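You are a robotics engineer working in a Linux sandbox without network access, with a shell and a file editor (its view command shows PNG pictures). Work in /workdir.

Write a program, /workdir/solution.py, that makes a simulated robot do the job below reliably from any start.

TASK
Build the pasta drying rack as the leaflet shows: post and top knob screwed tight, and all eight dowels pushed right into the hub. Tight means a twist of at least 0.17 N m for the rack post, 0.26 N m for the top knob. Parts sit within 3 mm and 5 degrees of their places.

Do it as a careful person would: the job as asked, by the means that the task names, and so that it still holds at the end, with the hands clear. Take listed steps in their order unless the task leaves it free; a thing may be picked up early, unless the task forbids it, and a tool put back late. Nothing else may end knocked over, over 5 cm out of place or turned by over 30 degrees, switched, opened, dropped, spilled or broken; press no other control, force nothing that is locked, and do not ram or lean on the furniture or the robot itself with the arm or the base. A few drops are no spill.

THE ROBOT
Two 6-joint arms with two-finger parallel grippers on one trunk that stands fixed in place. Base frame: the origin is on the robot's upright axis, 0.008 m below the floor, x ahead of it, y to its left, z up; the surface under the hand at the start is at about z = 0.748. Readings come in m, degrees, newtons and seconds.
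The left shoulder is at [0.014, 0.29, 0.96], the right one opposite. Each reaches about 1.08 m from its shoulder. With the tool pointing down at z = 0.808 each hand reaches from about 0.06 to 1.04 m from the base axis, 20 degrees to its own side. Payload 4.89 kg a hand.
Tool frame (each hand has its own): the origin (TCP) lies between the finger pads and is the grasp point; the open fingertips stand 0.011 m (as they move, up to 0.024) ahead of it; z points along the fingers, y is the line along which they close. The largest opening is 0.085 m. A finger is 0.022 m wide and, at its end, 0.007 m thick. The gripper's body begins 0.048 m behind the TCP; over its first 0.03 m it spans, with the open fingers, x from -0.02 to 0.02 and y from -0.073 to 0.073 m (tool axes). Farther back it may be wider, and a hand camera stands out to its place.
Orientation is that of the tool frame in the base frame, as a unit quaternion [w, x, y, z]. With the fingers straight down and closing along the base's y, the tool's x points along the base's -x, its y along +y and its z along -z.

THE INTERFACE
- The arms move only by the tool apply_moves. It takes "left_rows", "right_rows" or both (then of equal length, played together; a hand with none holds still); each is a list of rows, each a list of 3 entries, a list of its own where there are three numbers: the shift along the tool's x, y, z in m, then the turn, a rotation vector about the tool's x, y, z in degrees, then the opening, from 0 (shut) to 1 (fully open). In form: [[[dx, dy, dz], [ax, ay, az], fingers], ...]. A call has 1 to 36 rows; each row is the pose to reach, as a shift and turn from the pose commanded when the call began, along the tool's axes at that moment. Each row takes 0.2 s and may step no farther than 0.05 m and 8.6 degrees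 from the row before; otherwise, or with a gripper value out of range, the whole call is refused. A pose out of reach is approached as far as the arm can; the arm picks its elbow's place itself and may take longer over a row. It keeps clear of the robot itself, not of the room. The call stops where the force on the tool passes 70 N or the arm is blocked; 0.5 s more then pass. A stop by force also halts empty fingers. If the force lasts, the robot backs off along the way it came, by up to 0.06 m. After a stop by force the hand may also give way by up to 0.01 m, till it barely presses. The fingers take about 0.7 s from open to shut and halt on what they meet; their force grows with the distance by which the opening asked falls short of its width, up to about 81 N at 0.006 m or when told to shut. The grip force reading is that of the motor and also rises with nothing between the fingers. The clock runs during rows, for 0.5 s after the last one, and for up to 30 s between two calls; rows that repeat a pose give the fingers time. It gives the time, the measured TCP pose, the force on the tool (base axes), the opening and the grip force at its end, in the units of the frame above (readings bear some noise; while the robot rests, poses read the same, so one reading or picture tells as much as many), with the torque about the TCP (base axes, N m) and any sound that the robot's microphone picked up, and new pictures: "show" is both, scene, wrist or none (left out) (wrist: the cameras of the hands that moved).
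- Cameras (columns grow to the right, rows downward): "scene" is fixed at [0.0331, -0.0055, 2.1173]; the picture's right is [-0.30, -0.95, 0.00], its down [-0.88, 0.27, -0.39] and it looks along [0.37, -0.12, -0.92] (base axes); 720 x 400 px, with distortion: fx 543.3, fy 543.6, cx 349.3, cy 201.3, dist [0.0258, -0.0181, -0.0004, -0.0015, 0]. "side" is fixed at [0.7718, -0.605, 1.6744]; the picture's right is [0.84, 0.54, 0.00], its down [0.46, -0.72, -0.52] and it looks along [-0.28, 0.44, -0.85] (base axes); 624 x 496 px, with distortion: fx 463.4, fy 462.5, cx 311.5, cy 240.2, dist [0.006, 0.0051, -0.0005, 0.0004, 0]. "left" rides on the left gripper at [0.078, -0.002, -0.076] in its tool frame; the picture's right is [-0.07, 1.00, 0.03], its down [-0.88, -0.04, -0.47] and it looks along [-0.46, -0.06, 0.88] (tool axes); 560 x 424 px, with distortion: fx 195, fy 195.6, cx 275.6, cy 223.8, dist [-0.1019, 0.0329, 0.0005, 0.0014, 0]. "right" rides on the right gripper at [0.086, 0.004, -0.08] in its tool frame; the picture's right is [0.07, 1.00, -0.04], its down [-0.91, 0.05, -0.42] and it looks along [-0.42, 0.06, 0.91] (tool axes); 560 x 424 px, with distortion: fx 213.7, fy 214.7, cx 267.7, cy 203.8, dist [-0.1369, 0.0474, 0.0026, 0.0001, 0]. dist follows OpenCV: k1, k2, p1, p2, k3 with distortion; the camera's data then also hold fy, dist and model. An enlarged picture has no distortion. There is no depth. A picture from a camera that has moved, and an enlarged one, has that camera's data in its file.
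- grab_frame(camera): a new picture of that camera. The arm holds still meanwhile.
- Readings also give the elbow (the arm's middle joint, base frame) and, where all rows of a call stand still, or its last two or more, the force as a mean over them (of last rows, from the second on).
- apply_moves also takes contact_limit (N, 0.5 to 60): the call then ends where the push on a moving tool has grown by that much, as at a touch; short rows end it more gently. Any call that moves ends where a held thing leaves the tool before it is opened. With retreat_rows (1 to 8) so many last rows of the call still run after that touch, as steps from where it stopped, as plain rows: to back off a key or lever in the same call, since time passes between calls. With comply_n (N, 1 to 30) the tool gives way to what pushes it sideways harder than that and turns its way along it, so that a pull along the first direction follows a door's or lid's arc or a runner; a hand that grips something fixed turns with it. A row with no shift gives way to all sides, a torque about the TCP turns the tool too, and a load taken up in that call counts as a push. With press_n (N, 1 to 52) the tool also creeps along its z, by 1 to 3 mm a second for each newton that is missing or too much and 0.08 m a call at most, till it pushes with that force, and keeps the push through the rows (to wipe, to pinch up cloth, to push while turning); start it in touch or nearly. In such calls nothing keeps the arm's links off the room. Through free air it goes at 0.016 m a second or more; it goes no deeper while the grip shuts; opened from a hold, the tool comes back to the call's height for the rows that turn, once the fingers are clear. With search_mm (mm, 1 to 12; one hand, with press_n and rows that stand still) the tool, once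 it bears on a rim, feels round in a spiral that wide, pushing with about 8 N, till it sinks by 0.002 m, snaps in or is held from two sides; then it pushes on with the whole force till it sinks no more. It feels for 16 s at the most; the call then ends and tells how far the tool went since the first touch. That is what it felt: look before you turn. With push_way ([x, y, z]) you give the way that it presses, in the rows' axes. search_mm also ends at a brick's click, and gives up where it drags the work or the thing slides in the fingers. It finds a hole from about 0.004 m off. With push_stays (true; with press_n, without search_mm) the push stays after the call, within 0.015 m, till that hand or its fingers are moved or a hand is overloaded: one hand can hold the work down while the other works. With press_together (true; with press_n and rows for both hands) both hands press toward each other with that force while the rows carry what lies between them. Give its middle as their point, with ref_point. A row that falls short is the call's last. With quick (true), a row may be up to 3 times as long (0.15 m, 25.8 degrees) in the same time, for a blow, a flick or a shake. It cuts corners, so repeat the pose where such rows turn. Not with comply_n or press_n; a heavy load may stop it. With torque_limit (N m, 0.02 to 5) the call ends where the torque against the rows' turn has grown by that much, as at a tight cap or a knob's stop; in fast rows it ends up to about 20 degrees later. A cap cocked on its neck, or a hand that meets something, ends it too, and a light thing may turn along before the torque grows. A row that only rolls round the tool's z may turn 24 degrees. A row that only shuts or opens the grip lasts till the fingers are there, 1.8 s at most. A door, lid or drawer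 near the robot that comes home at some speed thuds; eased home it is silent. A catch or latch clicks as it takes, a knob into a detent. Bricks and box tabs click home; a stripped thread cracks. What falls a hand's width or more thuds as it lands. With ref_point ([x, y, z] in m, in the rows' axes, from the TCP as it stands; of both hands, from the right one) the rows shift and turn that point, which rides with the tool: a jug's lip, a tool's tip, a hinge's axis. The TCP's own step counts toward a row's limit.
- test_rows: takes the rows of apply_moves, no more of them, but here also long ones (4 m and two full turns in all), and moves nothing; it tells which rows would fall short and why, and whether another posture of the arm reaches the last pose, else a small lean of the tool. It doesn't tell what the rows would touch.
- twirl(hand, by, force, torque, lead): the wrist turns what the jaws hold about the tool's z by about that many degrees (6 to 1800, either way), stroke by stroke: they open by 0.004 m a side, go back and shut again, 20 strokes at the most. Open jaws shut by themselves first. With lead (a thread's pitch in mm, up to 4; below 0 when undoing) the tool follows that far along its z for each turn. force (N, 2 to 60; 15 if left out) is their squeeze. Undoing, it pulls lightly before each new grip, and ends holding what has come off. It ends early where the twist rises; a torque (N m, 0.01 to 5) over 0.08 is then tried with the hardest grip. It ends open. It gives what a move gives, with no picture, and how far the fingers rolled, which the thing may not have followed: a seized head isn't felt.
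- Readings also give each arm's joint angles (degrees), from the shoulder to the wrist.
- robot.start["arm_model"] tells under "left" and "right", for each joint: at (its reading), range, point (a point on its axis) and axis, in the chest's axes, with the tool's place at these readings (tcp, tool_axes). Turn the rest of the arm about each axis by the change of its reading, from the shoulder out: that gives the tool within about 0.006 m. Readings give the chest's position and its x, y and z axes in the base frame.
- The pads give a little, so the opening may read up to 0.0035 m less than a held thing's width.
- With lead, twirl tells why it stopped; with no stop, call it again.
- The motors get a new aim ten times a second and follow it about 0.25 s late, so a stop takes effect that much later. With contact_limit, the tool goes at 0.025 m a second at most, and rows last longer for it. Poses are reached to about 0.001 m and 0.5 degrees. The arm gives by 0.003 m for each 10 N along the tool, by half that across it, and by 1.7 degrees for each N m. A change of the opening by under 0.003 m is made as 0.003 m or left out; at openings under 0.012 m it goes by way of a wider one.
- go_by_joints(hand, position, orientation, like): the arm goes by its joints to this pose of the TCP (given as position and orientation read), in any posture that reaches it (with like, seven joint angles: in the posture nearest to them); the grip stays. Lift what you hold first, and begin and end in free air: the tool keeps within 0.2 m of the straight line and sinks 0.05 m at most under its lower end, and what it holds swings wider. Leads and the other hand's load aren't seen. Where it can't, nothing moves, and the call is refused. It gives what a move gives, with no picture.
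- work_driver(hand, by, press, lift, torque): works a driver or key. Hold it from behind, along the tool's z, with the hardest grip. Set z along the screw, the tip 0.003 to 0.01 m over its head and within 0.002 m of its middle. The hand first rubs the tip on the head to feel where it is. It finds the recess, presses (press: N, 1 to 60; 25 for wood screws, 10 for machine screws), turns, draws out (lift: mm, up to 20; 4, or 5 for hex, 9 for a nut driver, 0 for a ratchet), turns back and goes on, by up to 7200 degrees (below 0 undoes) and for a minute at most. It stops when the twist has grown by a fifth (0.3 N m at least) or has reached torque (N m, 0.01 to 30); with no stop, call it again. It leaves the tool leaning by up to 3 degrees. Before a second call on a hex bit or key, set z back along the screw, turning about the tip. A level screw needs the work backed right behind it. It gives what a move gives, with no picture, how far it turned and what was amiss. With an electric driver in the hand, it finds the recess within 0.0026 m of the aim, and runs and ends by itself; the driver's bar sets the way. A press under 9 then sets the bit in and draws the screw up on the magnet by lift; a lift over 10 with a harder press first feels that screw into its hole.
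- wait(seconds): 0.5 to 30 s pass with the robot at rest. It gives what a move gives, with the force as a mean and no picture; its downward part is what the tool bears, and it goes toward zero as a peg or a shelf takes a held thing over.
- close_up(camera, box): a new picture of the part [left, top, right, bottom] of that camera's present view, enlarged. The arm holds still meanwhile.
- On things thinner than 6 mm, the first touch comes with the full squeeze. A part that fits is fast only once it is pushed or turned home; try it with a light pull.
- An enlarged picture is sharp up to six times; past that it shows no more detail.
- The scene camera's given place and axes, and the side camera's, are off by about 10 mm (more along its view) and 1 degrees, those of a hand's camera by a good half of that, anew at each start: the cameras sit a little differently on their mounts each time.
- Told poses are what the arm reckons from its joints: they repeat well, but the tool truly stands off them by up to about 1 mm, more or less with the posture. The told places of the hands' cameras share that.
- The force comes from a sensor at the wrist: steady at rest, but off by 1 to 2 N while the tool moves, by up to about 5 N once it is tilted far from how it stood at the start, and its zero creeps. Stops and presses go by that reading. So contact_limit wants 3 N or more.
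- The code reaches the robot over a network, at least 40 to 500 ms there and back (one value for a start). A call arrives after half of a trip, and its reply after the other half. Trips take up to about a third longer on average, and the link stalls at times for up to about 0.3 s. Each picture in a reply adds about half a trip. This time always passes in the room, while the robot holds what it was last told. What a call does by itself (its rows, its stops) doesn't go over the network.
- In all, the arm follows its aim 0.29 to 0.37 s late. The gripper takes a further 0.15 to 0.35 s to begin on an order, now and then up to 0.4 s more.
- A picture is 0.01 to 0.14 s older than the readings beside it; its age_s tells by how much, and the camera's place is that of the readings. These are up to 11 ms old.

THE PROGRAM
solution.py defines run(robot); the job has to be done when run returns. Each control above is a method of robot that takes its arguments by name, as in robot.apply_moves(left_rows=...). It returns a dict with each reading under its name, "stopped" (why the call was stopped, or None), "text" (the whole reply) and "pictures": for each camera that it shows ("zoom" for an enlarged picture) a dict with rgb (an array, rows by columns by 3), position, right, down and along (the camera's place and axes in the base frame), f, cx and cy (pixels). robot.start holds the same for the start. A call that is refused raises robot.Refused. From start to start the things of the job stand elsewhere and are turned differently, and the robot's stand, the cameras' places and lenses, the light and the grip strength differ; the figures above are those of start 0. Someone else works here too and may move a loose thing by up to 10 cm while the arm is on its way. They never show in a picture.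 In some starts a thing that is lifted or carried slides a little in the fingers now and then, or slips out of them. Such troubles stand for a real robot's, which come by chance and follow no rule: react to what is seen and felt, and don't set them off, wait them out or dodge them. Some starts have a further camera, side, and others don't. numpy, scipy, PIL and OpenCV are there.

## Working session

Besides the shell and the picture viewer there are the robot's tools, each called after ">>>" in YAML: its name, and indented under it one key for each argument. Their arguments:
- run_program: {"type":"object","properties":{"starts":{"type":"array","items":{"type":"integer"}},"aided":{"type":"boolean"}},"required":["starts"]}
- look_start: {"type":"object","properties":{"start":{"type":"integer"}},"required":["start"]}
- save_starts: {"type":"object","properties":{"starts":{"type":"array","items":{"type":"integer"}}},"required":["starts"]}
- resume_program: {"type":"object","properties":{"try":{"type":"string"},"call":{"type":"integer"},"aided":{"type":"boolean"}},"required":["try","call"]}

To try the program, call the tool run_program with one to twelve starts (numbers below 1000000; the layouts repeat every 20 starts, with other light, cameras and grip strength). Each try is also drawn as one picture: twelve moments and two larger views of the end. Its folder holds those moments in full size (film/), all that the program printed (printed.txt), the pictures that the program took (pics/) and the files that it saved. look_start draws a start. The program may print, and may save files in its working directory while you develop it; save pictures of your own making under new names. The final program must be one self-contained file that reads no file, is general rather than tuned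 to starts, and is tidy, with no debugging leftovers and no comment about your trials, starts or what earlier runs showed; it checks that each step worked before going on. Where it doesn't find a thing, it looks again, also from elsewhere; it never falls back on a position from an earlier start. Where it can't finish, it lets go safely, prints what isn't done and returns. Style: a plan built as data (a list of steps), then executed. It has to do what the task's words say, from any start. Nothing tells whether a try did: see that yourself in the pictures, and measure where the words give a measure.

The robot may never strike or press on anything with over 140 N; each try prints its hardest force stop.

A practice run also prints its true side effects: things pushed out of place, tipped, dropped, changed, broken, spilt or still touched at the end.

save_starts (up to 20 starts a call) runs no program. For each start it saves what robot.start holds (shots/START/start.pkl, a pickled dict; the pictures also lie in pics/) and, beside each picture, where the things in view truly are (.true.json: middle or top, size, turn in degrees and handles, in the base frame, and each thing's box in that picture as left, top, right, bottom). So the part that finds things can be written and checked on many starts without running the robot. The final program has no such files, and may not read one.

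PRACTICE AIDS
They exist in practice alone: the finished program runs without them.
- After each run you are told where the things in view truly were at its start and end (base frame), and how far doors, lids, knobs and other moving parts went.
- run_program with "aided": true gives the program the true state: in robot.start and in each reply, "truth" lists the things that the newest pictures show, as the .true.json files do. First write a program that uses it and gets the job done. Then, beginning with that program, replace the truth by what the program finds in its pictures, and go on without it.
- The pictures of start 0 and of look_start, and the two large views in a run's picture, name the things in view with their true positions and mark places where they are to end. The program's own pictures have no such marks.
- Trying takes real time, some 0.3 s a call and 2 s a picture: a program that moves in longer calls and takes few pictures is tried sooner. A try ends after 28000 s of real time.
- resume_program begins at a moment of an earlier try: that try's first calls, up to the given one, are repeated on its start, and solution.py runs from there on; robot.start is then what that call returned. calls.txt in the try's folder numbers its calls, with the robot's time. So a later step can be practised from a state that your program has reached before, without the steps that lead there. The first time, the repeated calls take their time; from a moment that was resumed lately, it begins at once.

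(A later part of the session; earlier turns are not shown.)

```bash
cd /workdir && sed -n 1000,1400p solution.py
```

```text
        return part_balls(self.kind, self.in_hand, self.scale)


def part_balls(kind, part, scale):
    length, radius = kind.length * scale, kind.radius * scale
    inset = min(radius, length / 2)
    return balls_along(*apply(part, [UP * inset, UP * (length - inset)]), radius, 1 + int(length / 0.03))


def pinch(point, depth, yaw, tilt, width):
    """The tool pose that has point between its pads and its fingertips' lowest corner depth below it."""
    inset = (depth - 0.011 * abs(np.sin(np.radians(tilt)))) / np.cos(np.radians(tilt))
    axes = leaning(yaw, tilt)
    return pose(point - axes[:, 2] * (fingertip_reach(width) - inset), axes)


class Bench:
    """Knows where the things on the table are, and picks parts up."""

    def __init__(self, robot):
        self.rig = Rig(robot)
        self.hands, self.pilot = self.rig.hands, Pilot(self.rig)
        self.scale, self.base = 1.0, None
        self.wanted = dict(PARTS)
        self.spots, self.duds = {}, []
        self.overviews = 0

    @property
    def table(self):
        return TABLE_GUESS if self.base is None else self.base[2]

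    def scaled(self, frame, extra=0.0):
        return frame @ np.diag([self.scale + extra] * 3 + [1])

    def along(self, part, distance):
        """The point on a part's axis at a nominal distance from its lower end."""
        return apply(part, UP * distance * self.scale)

    def extent(self, kind, part):
        return apply(self.scaled(part), np.vstack([solid.corners for solid in kind.shape]))

    def rack_hiders(self):
        """Blocks round whatever stands on the foot."""
        return [(BLOCK, block(ball[:3] - UP * ball[3], ball[:3] + UP * ball[3], ball[3], ball[3]))
                for ball in self.pilot.rack]

    def refine(self, views, kind, guess, spread, reach, leeway, about=None, hiders=()):
        """The part's pose that best fits the views, and how well.

        spread is given in the axes of about. Each further view may disagree a little with the first.
        """
        about = pose(self.along(guess, kind.length / 2), guess[:3, :3]) if about is None else about
        local = inverse(about) @ guess

        def placed(number, values):
            return self.scaled(about @ nudge(values) @ local @ nudge(values[6 * number:] * bool(number)))

        sights = [Sight(view, kind.shape, functools.partial(placed, number),
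                        gripper_hiders(view.tool, view.opening) + list(hiders)) for number, view in enumerate(views)]
        try:
            values, support = fit(sights, [*spread, *VIEW_SLACK * (len(views) - 1)], reach, leeway)
        except Setback:
            return guess, 0.0
        return about @ nudge(values) @ local, support

    def best_fit(self, views, kind, guesses, spread, reach, enough=0.9, margin=0.02, **options):
        """Refines guess after guess until one fits well enough. A rod is also tried slid along, or end for end."""
        def search(best, guesses, reach, leeway, enough):
            for guess in guesses:
                if best[1] > enough:
                    break
                result = self.refine(views, kind, guess, spread, reach, leeway, **options)
                best = result if result[1] > best[1] + margin else best
            return best

        best = search((guesses[0], 0.0), guesses[:1], reach, 0.0007, enough)
        best = search(best, guesses, reach, 0.0025, enough)
        if kind.rod and best[1] > 0.35:
            near, far = ([pose(UP * step * n) for n in sorted(range(-6, 7), key=abs)] for step in (0.004, 0.007))
            best = search(best, best[0] @ near, 0.003, 0.0012, 0.98 - margin)
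            starts = [guesses[0], best[0]]
            if kind is POST_KIND:
                starts.append(best[0] @ nudge([0, 0, POST_SHOULDER * self.scale, 180, 0, 0]))
                best = search(best, starts[-1] @ near, 0.003, 0.0012, 0.98 - margin)
            best = search(best, [start @ slide for slide in far for start in starts], 0.005, 0.0012, 0.82)
            best = search(best, best[0] @ near, 0.003, 0.0012, 0.82)
        return best

    def sight_load(self, hand, witnesses=(), hiders=()):
        """Measures how the carried part sits in the fingers, in the hand's own view and in those of witnesses."""
        load, kind, tool = hand.load, hand.load.kind, hand.now
        slid = pose(UP * 0.022 * load.engaged)
        points = np.vstack([*(self.extent(kind, tool @ load.in_hand @ by) for by in (np.eye(4), slid)), place(tool)])
        views = [hand.close_up(points[points[:, 2] < place(tool)[2] + 0.02]), *witnesses]
        about = tool @ pose([0, 0, 0.012])
        hiders = [*hiders, *gripper_hiders(tool, hand.width) * bool(witnesses)]
        spread = [0.006, 0.0005, 0.006, 0.3, 6, 0.3] if kind.rod else [0.004, 0.0005, 0.004, 0.7, 3, 0.7]
        guesses = [turned(tool @ load.in_hand, tool[:3, 1] * pitch, place(about))
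                   for pitch in (0, -6, 6, -13, 13, -21, 21)]
        if kind is HUB_KIND:
            guesses = [guess @ nudge([0, 0, 0, 0, 0, spin]) for guess in guesses for spin in (0, -15, 15)]
            guesses = [self.best_fit(views, kind, guesses, [0.004] * 3 + [3, 3, 10], 0.012, 0.8)[0]]
        part, support = self.best_fit(views, kind, guesses, spread, 0.012, 0.85, 0.06, about=about, hiders=hiders)
        if support < 0.5:
            raise Setback(f"the {kind.name} cannot be made out in the fingers")
        load.in_hand = inverse(tool) @ part
        return part

    def rest(self, *hands):
        for hand in hands:
            self.pilot.travel(hand, hand.rest)

    # -- the whole table

    def overview(self):
        """Pictures of the table from above, from other places each time. Both hands end at rest."""
        views = [] if self.overviews else [View(hand.camera.wide, hand.camera, hand.width) for hand in self.hands]
        for hand in sorted(self.hands, key=lambda hand: -hand.flank * place(hand.now)[1]):
            hand.opening = FULL_OPENING
            self.rest(hand)
            views.append(hand.picture())
        x, y, yaw = ((0.62, 0.2, -25), (0.5, 0.1, 0), (0.66, 0.36, -70), (0.62, 0.12, 50))[self.overviews % 4]
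        self.overviews += 1
        for hand in self.hands:
            self.pilot.travel(hand, pose([x, y * hand.flank, 1.19], leaning(yaw * hand.flank)))
            views.append(hand.picture())
            self.rest(hand)
        return views

    def find_foot(self, views):
        """Finds the bare foot roughly. A place that was measured closely is kept unless the foot has left it."""
        top = TopView(views, [0.7, 0, self.table + FOOT_TOP], (0.45, 0.7), 0.004)
        found = [spot for scale in (0.94, 1.0, 1.07) for spot in top.find(FOOT_KIND.pattern, scale, 0.25)]
        if not found:
            raise Setback("the foot is not in view")
        base = max(found, key=lambda spot: spot[0])[1] - UP * FOOT_TOP
        if self.base is None or norm(base - self.base) > 0.012:
            self.base = base

    def track_foot(self, views):
        """Follows the foot if it has been shifted. The rack hides much of it, so only places nearby are believed."""
        last = self.base + UP * FOOT_TOP
        top = TopView(views, last, 0.24, 0.004, self.rack_hiders())
        options = [(norm(point - last) - score, point - last)
                   for score, point, _ in top.find(FOOT_KIND.pattern, self.scale, 0.15) if norm(point - last) < 0.125]
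        shift = cheapest([(-0.15, np.zeros(3)), *options])[1]
        if norm(shift) > 0.012:
            self.base = self.base + shift

    def candidates(self, kind, tops, others):
        """Places on the table that look like a part, best first, as (point, yaw).

        Places that used to be bare are favoured; those under the balls others, which cover other parts, are not.
        """
        room, found = self.pilot.room, []
        ring = np.array([[heading(yaw) * 0.7 * kind.radius for yaw in range(0, 360, 30)]])
        for top in tops if kind.rod else tops[:1]:
            for score, point, yaw in top.find(kind.pattern, self.scale, 0.2):
                score += 0.25 * (room.top.share((1, 0, 0, 0), point + ring[0]) > 0.9)
                score -= 0.25 * sum(kind is other and norm(level(point - at)) < 0.02 for other, at in self.duds)
                score -= 0 if kind.rod else 0.4 * top.seen_through(point + ring).mean()
                score -= 0.25 * (overhung(point, others) or room.blocks(point))
                if room.beyond_edges(point).max() < 0:
                    found.append((score, point, yaw))
        return [spot[1:] for spot in sorted(found, key=lambda spot: -spot[0])]

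    def find_parts(self, views):
        """Notes where the loose parts seem to be, and returns balls that cover them."""
        tops = [TopView(views, [0.68, 0, self.table + height], (0.5, 0.9), 0.002, self.rack_hiders())
                for height in (0.024, 0.008)]
        taken = np.empty((0, 4))
        for kind, count in self.wanted.items():
            self.spots[kind], first = [], len(taken)
            for point, yaw in self.candidates(kind, tops, taken) if count else []:
                if len(self.spots[kind]) < count and not overhung(point, taken[first:]):
                    self.spots[kind].append((point, yaw))
                    half = heading(yaw) * self.scale * (kind.length - kind.pattern.length / 2) * kind.rod
                    taken = np.vstack([taken, balls_along(point - half, point + half, kind.radius + 0.005, 31)])
        return taken

    def map_room(self, views):
        """Finds the loose parts, and maps everything else on the table as an obstacle."""
        self.pilot.room = Room(views, self.table)
        self.pilot.room.map_obstacles(np.vstack([[*self.base, 0.08 * self.scale], self.find_parts(views)]))
        self.pilot.floor = self.table + 0.025

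    def calibrate(self, hand):
        """Finds the hand camera's true seat, the foot's place and the parts' scale from five views of the foot."""
        target = self.base + UP * FOOT_TOP
        self.rest(self.rig.other(hand))

        def aimed(distance, roll, least):
            options = [(tilt, pose(target, leaning(hand.outward(target) + aside, tilt) @ rotation(UP * (roll + aside)))
                        @ pose(-UP * distance), abs(aside) + 2 * tilt)
                       for tilt in range(least, 60, 5) for aside in (0, -25, 25)]
            return min(options, key=lambda option: self.pilot.strain(hand, [option[1]]) + 0.005 * option[2])[:2]

        steepest = max(aimed(0.12, roll, 5)[0] for roll in (-80, 80))
        close, wide = [], []
        for distance, roll, least in ((0.3, -80, 5), (0.12, -80, 5), (0.12, -50, min(steepest + 27, 50)),
                                      (0.12, 80, 5), (0.3, 80, 5)):
            self.pilot.travel(hand, aimed(distance, roll, least)[1])
            close.append(hand.close_up([target + 0.105 * heading(yaw) for yaw in range(0, 360, 30)]))
            if distance > 0.2:
                wide.append(hand.picture())

        def seen(number, scale, values):
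            """The values are the camera's correction, the foot's shift, its growth, and a little play for each view."""
            eye, shift = close[number].eye, values[6:9] + values[10:].reshape(-1, 3)[number]
            return eye @ inverse(eye @ nudge(values)) @ pose(self.base + shift, np.eye(3) * (scale + values[9]))

        def match(scale):
            sights = [Sight(view, FOOT, functools.partial(seen, number, scale), gripper_hiders(view.tool, view.opening))
                      for number, view in enumerate(close)]
            return *fit(sights, [0.006] * 3 + [0.7] * 3 + [0.02] * 3 + [0.05] + [0.0003] * 15, 0.035), scale

        values, support, scale = max(map(match, (0.95, 1.0, 1.05)), key=lambda result: result[1])
        if support < 0.55:
            raise Setback("the views of the foot do not agree")
        hand.camera.correction, hand.camera.calibrated = nudge(values), True
        self.base, self.scale = self.base + values[6:9], scale + values[9]
        return wide

    # -- one loose part

    def floors_at(self, point):
        """The heights on which something at this place may lie: the table's, and perhaps the foot's."""
        over_foot = norm(level(point - self.base)) < (FOOT_KIND.radius + 0.012) * self.scale
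        return [self.table] + [self.table + FOOT_TOP * self.scale] * int(over_foot)

    def lying_poses(self, kind, eye, point, yaw, lies):
        """The poses that a part has if it shows at point from eye and lies in one of these ways."""
        middle, poses = UP * (kind.pattern.length or kind.length) * self.scale / 2, []
        for floor, (raised, lean) in itertools.product(self.floors_at(point), lies):
            turns = (0, 180) if kind.rod else range(0, 360, 30) if lean % 180 else (0,)
            for turn, spin in itertools.product(turns, (0, 15, 30) if kind is HUB_KIND else (0,)):
                axes = rotation(UP * (yaw + turn)) @ rotation([0, lean, 0]) @ rotation(UP * spin)
                part = pose(-axes @ middle, axes)
                height = floor + raised * self.scale - self.extent(kind, part)[:, 2].min()
                poses.append(shifted(part, eye + (point - eye) * (eye[2] - height) / (eye[2] - point[2])))
        return poses

    def hover(self, kind, hands, point, unlike=None):
        """Brings the best of the hands to look down on a part, if possible from another side than unlike."""
        options, rack = [], self.pilot.rack
        asides, tilts = (0, -35, 35, -70, 70), (0, 15, 30)
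        heights = (0.34, 0.42) if kind is POST_KIND else (0.24, 0.32, 0.42)
        for hand, aside, tilt, height in itertools.product(hands, asides, tilts, heights):
            axes = leaning(hand.outward(point) + aside, tilt)
            eye = point + axes @ unit(np.array([0.25, 0, -1])) * height
            tool = pose(eye - axes @ place(hand.camera.seat), axes)
            cost = 0.001 * abs(aside) + 0.01 * tilt + 2 * height + 0.3 * norm(point - hand.arm.base)
            cost += ramp((cdist(np.linspace(point, eye, 30), rack[:, :3]) - rack[:, 3]).min(initial=1), 0.03, 0)
            cost += 0 if unlike is None else 2 * ramp(norm(swing(unit(eye - point), unit(unlike - point))), 30, 0)
            options.append((cost + self.pilot.strain(hand, [tool]), hand, tool))
        _, hand, tool = cheapest(options)
        self.rest(*(other for other in hands if other is not hand))
        hand.opening = FULL_OPENING
        self.pilot.travel(hand, tool)
        return hand

    def locate(self, kind, hands, spot=0):
        """Looks closely for a part at or near a place where one was seen."""
        if not self.spots[kind]:
            raise Setback(f"no loose {kind.name} is in view")
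        point, old_yaw = self.spots[kind][spot]
        point = level(point) + UP * (self.table + 0.024)
        hand = self.hover(kind, hands, point)
        wide = hand.picture()
        eye, top = place(wide.eye), TopView([wide], point, 0.17 + kind.length / 2, 0.002, self.rack_hiders())
        found = sorted(top.find(kind.pattern, self.scale, 0.22), key=lambda spot: 2 * norm(spot[1] - point) - spot[0])
        for _, at, yaw in found[:1] + [(0, point, old_yaw)] * kind.rod + found[1:3]:
            as_before = abs(wrap(yaw - old_yaw, 180)) < 15 and norm(at - point) < 0.015 + kind.length / 5
            in_one_view = 0.84 if as_before and self.overviews == 1 else 1
            in_two_views = 0.62 if not kind.rod else 0.72 if as_before else 0.84
            find, seen_from = Find(kind, None, [], top), None
            outline = np.vstack([self.extent(kind, guess) for guess in self.lying_poses(kind, eye, at, yaw, kind.lies)])
            for lies, least in ((kind.lies, in_one_view), (kind.lies + kind.odd_lies, in_two_views)):
                self.hover(kind, [hand], at, seen_from)
                find.views.append(hand.close_up(outline, 12 + 8 * len(find.views)))
                find.part, support = self.best_fit(
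                    find.views, kind, self.lying_poses(kind, eye, at, yaw, lies), find.spread, 0.007 * len(find.views),
                    0.93 if kind.rod else 0.82, hiders=self.rack_hiders())
                ends = self.along(find.part, 0.005), self.along(find.part, kind.pattern.length - 0.005)
                if support > least and (not kind.rod or smooth_between(find.views[0], *ends)):
                    self.pilot.room.forget(part_balls(kind, find.part, self.scale))
                    return find
                seen_from = place(find.views[0].eye)
        self.duds.append((kind, point))
        raise Setback(f"the {kind.name} is not where it was seen")

    def hold_on(self, kind, part, yaw, tilt):
        """The tool pose that holds a part. For a rod, yaw is not used: the fingers lean toward its leading end."""
        point, depth = self.along(part, kind.held_at), 0.014
        if kind.rod:
            way = -axis_of(part) * np.sign(tilt)
            yaw, tilt, depth = bearing(way), tilt + np.degrees(np.arcsin(way[2])), 0.006 + kind.radius * 0.85
        elif kind is HUB_KIND:
            point = point + UP * 0.009 * np.sin(np.radians(tilt))
            depth = point[2] - self.along(part, 0.024)[2] - 0.0022
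        return pinch(point, min(depth, self.height_of(point) - 0.001), yaw, tilt, kind.waist * self.scale)

    def height_of(self, point):
        """How far a point in a part is above the table or the foot."""
        return min((point[2] - floor for floor in self.floors_at(point) if floor < point[2] - 0.003), default=0.005)

    def approaches(self, kind, hand, part, tilt):
        """The ways to take a part that leave it at the same tilt in the fingers, as (effort, part, tool)."""
        if not kind.rod:
            return [(0.0005 * abs(aside), part, self.hold_on(kind, part, hand.outward(place(part)) + aside, tilt))
                    for aside in range(-135, 136, 15)]
        ends = [part, part @ nudge([0, 0, kind.length * self.scale, 180, 0, 0])] if kind is DOWEL_KIND else [part]
        return [(0.02 * abs(lean), end, turned(shifted(self.hold_on(kind, end, 0, tilt), UP * 0.00012 * abs(lean)),
                                               axis_of(end) * lean, place(end)))
                for end in ends for lean in (0, -12, 12)
                if not lean or self.height_of(self.along(end, kind.held_at)) > 0.018]

    def grasp(self, find, hand, part, tool, width, effort):
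        """Rates a way to take a part by the arm's posture and by what lies under the fingers and a low camera."""
        cost = effort + 0.1 * norm(place(tool) - 0.2 * axis_of(tool) - hand.arm.base)
        cost += self.pilot.strain(hand, [tool, shifted(tool, UP * 0.07)]) if cost < np.inf else 0
        if find.top and cost < np.inf:
            cost += self.clutter_under(find.top, tool, width, find.kind.rod)
        return Grasp(cost, hand, part, tool, width)

    @staticmethod
    def clutter_under(top, tool, width, over_cradle=False):
        low = [[x, side * (width / 2 + out), 0.015]
               for x in (-0.01, 0.01) for out in (0.008, 0.018) for side in (1, -1)]
        low += [[0.1, y, z] for y in (-0.02, 0.02) for z in (-0.07, -0.1) if tool[2, 0] < -0.45]
        return 1 - top.share((1, 0.7, 0, over_cradle), apply(tool, low))

    def best_grasp(self, find, hands, onward):
        """The best way to take a part to the rack. onward rates what comes after."""
        kind, options = find.kind, []
        for hand, tilt in itertools.product(hands, kind.tilts):
            ways = self.approaches(kind, hand, find.part, tilt)
            later = onward(hand, inverse(ways[0][2]) @ ways[0][1]) + 0.006 * abs(tilt - kind.tilts[0])
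            options += [self.grasp(find, hand, part, tool, kind.waist * self.scale, effort + later)
                        for effort, part, tool in ways]
        return cheapest(options)

    def grasp_by_middle(self, find):
        """The best way to take a knob or a hub, however it lies, with the fingers closing across its axis."""
        kind, part, options = find.kind, find.part, []
        middle, width = self.along(part, kind.length / 2), kind.girth * self.scale
        across = np.array([part[:3, :3] @ heading(turn) for turn in range(0, 360, 45 if kind is HUB_KIND else 15)])
        across = across[np.abs(across[:, 2]) < np.abs(across[:, 2]).min() + 0.1]
        for hand, way, tilt in itertools.product(self.hands, across, (0, 20, -20, MOST_TILT, -36, LEAST_TILT)):
            yaw = bearing(way) - 90
            if kind is KNOB_KIND and abs(axis_of(part)[2]) < 0.9:
                yaw += wrap(bearing(axis_of(part)) - yaw, 180)
            tool = pose(middle, leaning(yaw, tilt)) @ pose(UP * (0.008 - fingertip_reach(width)))
            effort = 0.006 * abs(tilt) + 0.0005 * abs(wrap(yaw - hand.outward(middle)))
            effort += 2 * ramp(hand.flank * (self.base[1] - middle[1]), 0, 0.15)
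            options.append(self.grasp(find, hand, part, tool, width, effort))
        return cheapest(options)

    def reach_round(self, hand, tool, width):
        """Lowers the open fingers round a part, and tells whether they got there. If not, they part what they met."""
        for slack in (0.018, 0.004):
            hand.opening = width + slack
            hand.settle(shifted(tool, UP * 0.035), 0.012)
            if not hand.feel(tool, 0.004, 8):
                return True
            if place(hand.now)[2] < place(tool)[2] + 0.004:
                hand.move(shifted(hand.now, UP * 0.001))
                return True
        hand.glide(shifted(hand.aim, -UP * 0.001))
        hand.grip(width + 0.04)
        return False

    def take(self, find, grasp):
        """Picks a part up, after a last look at it. Returns the hand that has it."""
        kind, hand = find.kind, grasp.hand
        if grasp.cost > TOO_AWKWARD:
            raise Setback(f"there is no clear way to take the {kind.name}")
        if find.views[0].camera is not hand.camera:
            self.rest(self.rig.other(hand))
        hand.opening = FULL_OPENING
        self.pilot.travel(hand, shifted(grasp.tool, UP * 0.06))
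        views = [hand.close_up(self.extent(kind, grasp.part))]
        views += [view for view in find.views if view.camera is hand.camera]
        part, support = self.best_fit(views, kind, [grasp.part], find.spread, 0.005, hiders=self.rack_hiders())
        if support < 0.55:
            raise Setback(f"the {kind.name} has moved")
        middle = self.along(part, kind.length / 2)
        if kind.rod:
            tool = part @ inverse(grasp.part) @ grasp.tool
        else:
            tool = shifted(grasp.tool, middle - self.along(grasp.part, kind.length / 2))
        if not self.reach_round(hand, tool, grasp.width):
            raise Setback(f"the fingers met something beside the {kind.name}")
        hand.grip(0)
        if not -0.004 < hand.width - grasp.width < 0.004:
            raise Setback(f"the fingers did not close on the {kind.name}")
        in_hand = inverse(hand.now) @ part
        held = self.along(in_hand, kind.held_at)
        in_hand = turned(in_hand, swing(axis_of(in_hand), axis_of(in_hand) * [1, 0, 1]), held)
        hand.load = Load(kind, shifted(in_hand, [0, -held[1], 0]), part, hand.width, self.scale)
        del self.spots[kind][np.argmin([norm(point - middle) for point, _ in self.spots[kind]])]
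```

```bash
cd /workdir && sed -n 1400,1780p solution.py
```

```text
        del self.spots[kind][np.argmin([norm(point - middle) for point, _ in self.spots[kind]])]
        hand.move(shifted(hand.aim, UP * 0.07), 0.015)
        return hand

    def put_down(self, hand, at):
        """Sets the carried part down on the table or its cradle."""
        tool = at @ inverse(hand.load.in_hand)
        self.pilot.travel(hand, shifted(tool, UP * 0.06))
        hand.feel(shifted(tool, -UP * 0.02), 0.003)
        self.let_go(hand)

    def let_go(self, hand, rise=0.06):
        """Opens the fingers and draws the hand up and away."""
        hand.load = None
        hand.grip(min(hand.width + 0.02, FULL_OPENING))
        self.draw_back(hand, rise)

    def draw_back(self, hand, rise):
        hand.play(line(hand.aim, self.raised(hand, rise), 0.02))

    @staticmethod
    def raised(hand, rise):
        """A pose above the hand's present one, drawn toward the shoulder if it would be out of reach."""
        inward = unit(level(hand.arm.base - place(hand.aim)))
        goals = [shifted(hand.aim, UP * rise + inward * back) for back in (0, 0.01, 0.02, 0.04)]
        return next((goal for goal in goals if hand.arm.solve(goal) is not None), goals[-1])


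# ---------------------------------------------------------------- the growing rack

# Ways to tighten, in the order tried: newtons of press (None: the other hand holds the foot instead),
# and the multiple of the needed torque that has to be felt.
TIGHTENINGS = ((None, 1.6), (20, 1.5), (None, 1.4), (30, 1.35), (None, 1.25), (14, 1.15))


@dataclass
class Stance:
    """A hand on something that turns about the rack's axis. It may swing tool from low to high degrees."""

    hand: Hand
    tilt: float
    tool: np.ndarray
    about: np.ndarray
    low: float
    high: float
    angle: float = 0.0
    idle: tuple = ((0.0,), (0.0,))

    def at(self, angle):
        return turned(self.tool, UP * angle, self.about)

    def recentre(self, point):
        self.tool, self.about = shifted(self.tool, point - self.about), point

    def swing_to(self, angle, rate=22, lead=0.0, press=0.0, **options):
        """Swings by rate degrees a row, sinking by lead each clockwise turn. Tells whether it was stopped."""
        rate = min(rate, 22 if abs(axis_of(self.tool)[2]) > 0.9999999 else 8)
        angles = np.linspace(self.angle, angle, 2 + int(abs(angle - self.angle) / rate))[0 if press else 1:]
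        track = [shifted(self.at(a), UP * (lead * (a - self.angle) / 360 - press * ARM_GIVE)) for a in angles]
        stopped = self.hand.play(track, **options)
        if stopped:
            reached = bearing(self.hand.now[:3, 1]) - bearing(self.tool[:3, 1])
            angle = (self.angle + angle) / 2 + wrap(reached - (self.angle + angle) / 2)
        self.recentre(self.about + UP * lead * (angle - self.angle) / 360)
        self.angle = angle
        return bool(stopped)

    def let_go_to(self, width, angle):
        hand = self.hand
        if hand.opening < width + 0.01:
            if place(hand.aim)[2] < place(self.tool)[2] - 0.002:
                hand.glide(self.at(self.angle), 0.003)
            hand.grip(width + 0.014)
        if norm(rotation_vector(inverse(hand.aim) @ self.at(self.angle))) > 1e-6:
            hand.glide(self.at(self.angle))
        self.swing_to(angle)

    def regrip(self, width, angle):
        """Lets go, swings to angle and grips again. Returns the twist that the free hand read there."""
        self.let_go_to(width, angle)
        zero = self.steady_twist()
        self.hand.grip(0)
        if abs(self.hand.width - width) > 0.004:
            raise Setback("the part to be turned is not between the fingers")
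        return zero

    def tare(self):
        """Swings the open hand through its range, to note how a leaning sensor's reading changes on the way."""
        angles = np.linspace(self.low, self.high, 2 + int((self.high - self.low) / 25))
        twists = []
        for angle in angles:
            self.swing_to(angle)
            twists.append(self.steady_twist())
        self.idle = angles, twists

    def twist(self):
        """The torque with which the work resists a clockwise turn."""
        force, torque = self.hand.wrench()
        return (torque + np.cross(place(self.hand.now) - self.about, force))[2] - np.interp(self.angle, *self.idle)

    def steady_twist(self):
        first = self.twist()
        self.hand.weigh()
        return (first + self.twist()) / 2


class Rack(Bench):
    """Keeps track of what stands on the foot, and sets and screws parts on top of it."""

    def __init__(self, robot):
        super().__init__(robot)
        self.hub_yaw, self.filled = 0.0, set()
        self.turned_by = {POST_KIND: 0.0, KNOB_KIND: 0.0}

    def on_axis(self, height):
        return self.base + UP * height * self.scale

    def seat_of(self, kind):
        """Where a part sits in the finished rack."""
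        height = {FOOT_KIND: 0, POST_KIND: FOOT_TOP, HUB_KIND: FOOT_TOP + POST_SHOULDER,
                  KNOB_KIND: FOOT_TOP + POST_SHOULDER + HUB_HEIGHT}[kind]
        return pose(self.on_axis(height), rotation(UP * self.hub_yaw * (kind is HUB_KIND)))

    def dowel_seat(self, hub, hole, out=0.0):
        """The pose of a dowel in one of the hub's holes, drawn back by out."""
        way = heading(45 * hole)
        bottom = (way * (HUB_FACE - HOLE_DEPTH) + UP * HOLE_HEIGHT) * self.scale
        return hub @ pose(bottom + way * out, axes_along(way, UP))

    def note_fitted(self, kind):
        self.wanted[kind] -= 1
        del self.spots[kind][self.wanted[kind]:]
        self.outline_rack()

    def outline_rack(self, finished=False):
        """Tells the pilot what stands on the foot now, or what will stand there in the end."""
        balls = [np.empty((0, 4))]
        hub = self.along(self.seat_of(HUB_KIND), HOLE_HEIGHT)
        if finished or not self.wanted[POST_KIND]:
            top = self.along(self.seat_of(KNOB_KIND), 0 if self.wanted[KNOB_KIND] else 0.025)
            balls.append(balls_along(self.on_axis(0.04), top, 0.018, 12))
        if finished or not self.wanted[HUB_KIND]:
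            balls.append([[*hub, 0.038 * self.scale]])
        for hole in np.arange(0, 8, 0.5) if finished or not self.wanted[KNOB_KIND] else self.filled:
            way = heading(self.hub_yaw + 45 * hole) * self.scale
            balls.append(balls_along(hub + way * 0.05, hub + way * 0.17, 0.013, 7))
        self.pilot.rack = np.vstack(balls)

    def sight_rack(self, hand, kind, hiders=(), rise=0.0):
        """Measures a fitted part with this hand's camera, and takes the rack's axis from it."""
        guess = shifted(self.seat_of(kind), UP * rise)
        points = self.extent(kind, guess)
        view = hand.close_up(points[points[:, 2] > points[:, 2].max() - 0.07])
        dowels = [(DOWEL, self.scaled(self.dowel_seat(self.seat_of(HUB_KIND), hole))) for hole in self.filled]
        lean, spins = (1.0, (0, -15, 15)) if kind is HUB_KIND else (0.05, (0,))
        guesses = [guess @ nudge([0, 0, 0, 0, 0, spin]) for spin in spins]
        part, support = self.best_fit([view], kind, guesses, [0.005, 0.005, 0.002, lean, lean, 8], 0.012, 0.7,
                                      about=pose(self.along(guess, kind.length - 0.02)), hiders=[*hiders, *dowels])
        if support < 0.55:
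            raise Setback(f"the {kind.name} is not seen where the rack should stand")
        self.base = level(self.along(part, kind.length - 0.02)) + UP * self.table
        if kind is HUB_KIND:
            self.hub_yaw = bearing(part[:3, 0])
        self.outline_rack()
        return part

    # -- setting a part out where it can be taken from

    def bother(self, hand, places):
        """For each place on the table, how hard it will be to fetch a part from there once the dowels are in."""
        self.outline_rack(finished=True)
        tools = [pose(at + UP * 0.035, leaning(hand.outward(at), 10)) for at in places]
        strains = [self.pilot.strain(hand, [tool, shifted(tool, UP * 0.15)]) for tool in tools]
        self.outline_rack()
        return strains + 2 * ramp(norm(places - self.base) - 0.17 * self.scale, 0.08, 0.02)

    def free_places(self, hand):
        """The free places that best suit the part in this hand, as (cost, place)."""
        room = self.pilot.room
        places = room.free_places[norm(level(room.free_places - place(hand.now))) < 0.5]
        others = np.array([at for spots in self.spots.values() for at, _ in spots] + [self.base])
        costs = self.bother(hand, places) + ramp(cdist(level(places), level(others)).min(axis=1), 0.17, 0.08)
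        costs += 0.3 * norm(places - hand.arm.base) + 1.5 * norm(level(places - place(hand.now)))
        costs += 0.6 * ramp(room.beyond_edges(places).max(axis=-1), -0.18, -0.07)
        return [(costs[number], places[number]) for number in np.argsort(costs)[:16]]

    def holding_over(self, load, at, yaw, tilt, height):
        """The tool pose that has a carried part's middle at this height over a place."""
        return pose(at + UP * height, leaning(yaw, tilt)) @ pose(-self.along(load.in_hand, load.kind.length / 2))

    def set_out(self, find):
        """Stands a knob or a hub upright on a free place, and looks at it again."""
        hand = self.take(find, self.grasp_by_middle(find))
        lean = np.degrees(np.arctan2(*-axis_of(hand.load.in_hand)[::2]))
        options, tilts = [], np.linspace(LEAST_TILT, MOST_TILT, 3) if find.upset else [lean]
        for (cost, at), yaw in itertools.product(self.free_places(hand), range(0, 360, 30)):
            tools = [self.holding_over(hand.load, at, yaw, tilt, height) for height in (0.02, 0.09) for tilt in tilts]
            cost += self.pilot.strain(hand, tools)
            if cost < np.inf:
                cost += 0.005 * self.pilot.leg_cost(hand, hand.angles, hand.arm.solve(tools[-1]))
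                options.append((cost + 2 * self.clutter_under(self.pilot.room.top, tools[-1], hand.width), at, yaw))
        if not options:
            raise Setback(f"there is no free place for the {find.kind.name}")
        _, at, yaw = cheapest(options)
        self.stand_up(hand, functools.partial(self.holding_over, hand.load, at, yaw), lean)
        self.spots[find.kind] = [(at, 0)]
        return self.locate(find.kind, self.hands)

    def stand_up(self, hand, holding, lean):
        """Sets down a part that would be upright with the fingers at lean, tipping it from grip to grip if need be."""
        def landing(lean):
            lands = next(lands for lands in (0, 90, -90, 180) if LEAST_TILT - 12 < wrap(lean - lands) < MOST_TILT + 12)
            return lands, np.clip(wrap(lean - lands), LEAST_TILT, MOST_TILT)

        load, (lands, tilt) = hand.load, landing(lean)
        clear = load.kind.radius + 0.02
        self.pilot.travel(hand, holding(tilt, 0.09))
        hand.feel(holding(tilt, 0.005), 0.004)
        while lands:
            height = self.along(hand.now @ load.in_hand, load.kind.length / 2)[2] - self.table + 0.001
            far, hand.load = LEAST_TILT if lands > 0 else MOST_TILT, None
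            hand.grip(load.width + 0.009)
            hand.follow([holding(step, height) for step in np.linspace(tilt, far, 14)])
            hand.grip(0)
            hand.load, (lands, tilt) = load, landing(lands + far)
            hand.move(holding(far, clear), 0.01)
            hand.follow([holding(step, clear) for step in np.linspace(far, tilt, 16)])
            hand.feel(holding(tilt, 0.005), 0.003)
        self.let_go(hand)

    # -- setting a part on top

    @staticmethod
    def upright_over(in_hand, point, yaw):
        """The tool pose, coming from yaw, that holds a part upright with its lower end at point."""
        spine = axis_of(in_hand)
        carried = pose(place(in_hand), axes_along(spine, np.cross([0, 1, 0], spine)))
        return pose(point, rotation(UP * yaw)) @ inverse(carried)

    def placing(self, kind, hand, in_hand):
        """The best way to bring a carried part over the rack, as (cost, yaw, tool pose to look from)."""
        tip = self.on_axis(FOOT_STUD if kind is POST_KIND else FOOT_TOP + POST_LENGTH)
        options = []
        for turn in range(-90, 91, 15):
            yaw = hand.outward(tip) + turn
            over = self.upright_over(in_hand, tip + UP * 0.025, yaw)
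            seated = self.upright_over(in_hand, place(self.seat_of(kind)), yaw)
            for away in (180,) if kind is POST_KIND else (-90, 90):
                look = shifted(over, heading(yaw + away) * 0.075)
                cost = self.pilot.strain(hand, [look, over, seated, shifted(seated, UP * 0.05)])
                options.append((cost + 0.002 * abs(turn - 30 * (kind is KNOB_KIND)), yaw, look))
        return cheapest(options)

    def bring(self, kind):
        """Fetches a part for the top of the rack with the hand, and in the grip, that suit it best."""
        def onward(hand, in_hand):
            cost = self.placing(kind, hand, in_hand)[0]
            if kind is KNOB_KIND and cost < np.inf:
                tool = self.upright_over(in_hand, self.on_axis(FOOT_TOP + POST_LENGTH), hand.outward(self.base))
                cost += 60 / (10 + np.ptp(self.pilot.sweep(hand, [tool], self.base)))
            return cost

        find = self.locate(kind, self.hands)
        for _ in range(3):
            grasp = None if find.upset else self.best_grasp(find, self.hands, onward)
            if grasp and (kind.rod or grasp.cost < TOO_AWKWARD):
                return self.take(find, grasp)
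            find = self.set_out(find)
        raise Setback(f"the {kind.name} cannot be taken as it lies")

    def lower_on(self, hand, under, tip, sinks):
        """Lines the carried part up with the one under it, and lowers it to rest sinks below that one's tip."""
        kind, sinks = hand.load.kind, sinks * self.scale
        for attempt in range(3):
            cost, yaw, look = self.placing(kind, hand, hand.load.in_hand)
            if cost > TOO_AWKWARD:
                raise Setback(f"the {kind.name} cannot be brought over the rack as it is held")
            if attempt:
                hand.move(look)
            else:
                self.pilot.travel(hand, look)
            carried = self.sight_load(hand)
            top = self.along(self.sight_rack(hand, under, [(kind.shape, self.scaled(carried))]), tip)
            touching = self.upright_over(hand.load.in_hand, top, yaw)
            seated = place(touching)[2] - sinks
            if self.pilot.strain(hand, [touching]) > cost + 2:
                raise Setback(f"the {kind.name} has shifted too far in the fingers")
            hand.move(shifted(touching, UP * 0.02))
            hand.settle(shifted(touching, UP * 0.005))
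            if hand.feel(shifted(touching, -UP * (sinks + 0.012))):
                if place(hand.now)[2] > seated + 0.003:
                    hand.play([hand.aim] * 2, press_n=9, search_mm=4, push_way=(-hand.aim[2, :3]).tolist())
                    hand.aim = hand.now
                if -0.005 < place(hand.now)[2] - seated < 0.003 or kind is not HUB_KIND and hand.holds_fast(UP, 0.003):
                    return
            hand.move(shifted(hand.aim, UP * (place(touching)[2] + 0.025 - place(hand.aim)[2])), 0.005)
        raise Setback(f"the {kind.name} does not go onto the {under.name}")

    # -- turning things about the rack's axis

    def take_stance(self, stance, kind, rise=0.0):
        """Comes down with open fingers round a fitted part, after a look at it."""
        hand, expected = stance.hand, self.along(self.seat_of(kind), kind.length - 0.02) + UP * rise
        hand.opening = FULL_OPENING
        self.pilot.travel(hand, shifted(stance.tool, UP * kind.headroom))
        part = self.sight_rack(hand, kind, rise=rise)
        stance.recentre(stance.about + self.along(part, kind.length - 0.02) - expected)
        hand.opening = kind.waist * self.scale + 0.016
        hand.settle(stance.tool, 0.012)

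    def turning_stance(self, kind, holding):
        """The stance that turns a part in the fewest strokes. holding(yaw, tilt) gives the tool pose on the part."""
        options = []
        for hand, tilt in itertools.product(self.hands, TOP_TILTS):
            tool = holding(hand.outward(self.base), tilt)
            if self.pilot.strain(hand, [tool, shifted(tool, UP * kind.headroom)]) < np.inf:
                about = level(self.base) + UP * place(tool)[2]
                stance = Stance(hand, tilt, tool, about, *self.pilot.sweep(hand, [tool], about))
                stroke = min(stance.high - stance.low, 300) * (2 if tilt == 0 else 1)
                if stroke >= 40:
                    options.append((3 * tilt + 100 * norm(place(hand.now) - about) - stroke, stance))
        if not options:
            raise Setback(f"neither hand can turn the {kind.name}")
        return cheapest(options)[1]

    def screw_down(self, stance, thread):
        """Turns clockwise until the thread resists.

        It goes in whole strokes at first; near the end in short steps, pressing down so that the foot stays put.
        """
        kind, width = thread.kind, thread.kind.waist * self.scale
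        zero, give_up = None, max(self.turned_by[kind], thread.free_turn) + 1300
        while self.turned_by[kind] < give_up:
            if zero is None or stance.angle <= stance.low:
                zero = stance.regrip(width, stance.high)
            turn = min(max(thread.free_turn - self.turned_by[kind], 14), stance.angle - stance.low)
            press = 16 * (self.turned_by[kind] >= thread.free_turn)
            if stance.swing_to(stance.angle - turn, lead=THREAD_PITCH * self.scale, press=press):
                raise Setback(f"the hand was stopped while turning the {kind.name}")
            self.turned_by[kind] += turn
            if stance.twist() - zero > thread.snug and stance.steady_twist() - zero > thread.snug:
                return
        raise Setback(f"the {kind.name}'s thread does not come to an end")

    def tighten(self, stance, thread, press):
        """Twists in small steps while pressing down. Returns the torque that was held."""
        hand, width = stance.hand, thread.kind.waist * self.scale
        zero = stance.regrip(width, stance.angle)
        torques, yielded = [0.0, 0.0], 0.0
        while np.mean(torques[-2:]) < thread.aimed and yielded < 9 and len(torques) < 18 and stance.angle > stance.low:
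            wanting = min(thread.aimed * 1.1 - torques[-1], 0.3)
            step = np.clip(wanting * thread.windup, 1, 5) if wanting > 0 else 0
            stance.angle -= step
            hand.follow([shifted(stance.at(stance.angle), -UP * press * ARM_GIVE)] * 3)
            torques.append(stance.twist() - zero)
            yielded += max(step, 2.5) * (FOOT_GRIP < torques[-1] < max(torques[:-1]) + 0.01 * step)
        hand.glide(stance.at(stance.angle), 0.003)
        hand.grip(width + 0.014)
        return np.convolve(torques, [0.5, 0.5]).max()

    def hold_foot(self, hand):
        """Presses shut fingers on the foot, if there is room. Returns the pose to leave by, or None."""
        options = []
        for aside, tilt, roll in itertools.product(range(-60, 61, 20), (30, 40, 48), (-160, -140, 140, 160, 180)):
            yaw = hand.outward(self.base) + aside
            tip = self.on_axis(FOOT_TOP + 0.008) - heading(yaw) * 0.062 * self.scale
            tool = pose(tip, leaning(yaw, tilt) @ rotation(UP * roll)) @ pose(-UP * fingertip_reach(0))
            poses = [tool, shifted(tool, UP * 0.02), shifted(tool, UP * 0.06 - heading(yaw) * 0.08)]
            options.append((self.pilot.strain(hand, poses, self.rig.other(hand).angles) + 0.005 * tilt, *poses))
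        cost, tool, above, outside = cheapest(options)
        if cost > 4:
            return None
        hand.opening = 0
        self.pilot.travel(hand, outside)
        if not hand.feel(above, 0.005, 8) and hand.feel(shifted(tool, -UP * 0.015), 0.003):
            if place(hand.now)[2] < place(tool)[2] + 0.008:
                hand.glide(shifted(hand.aim, -UP * 22 * ARM_GIVE), 0.003)
        return outside

    def tighten_with_help(self, stance, thread):
        helper = self.rig.other(stance.hand)
```

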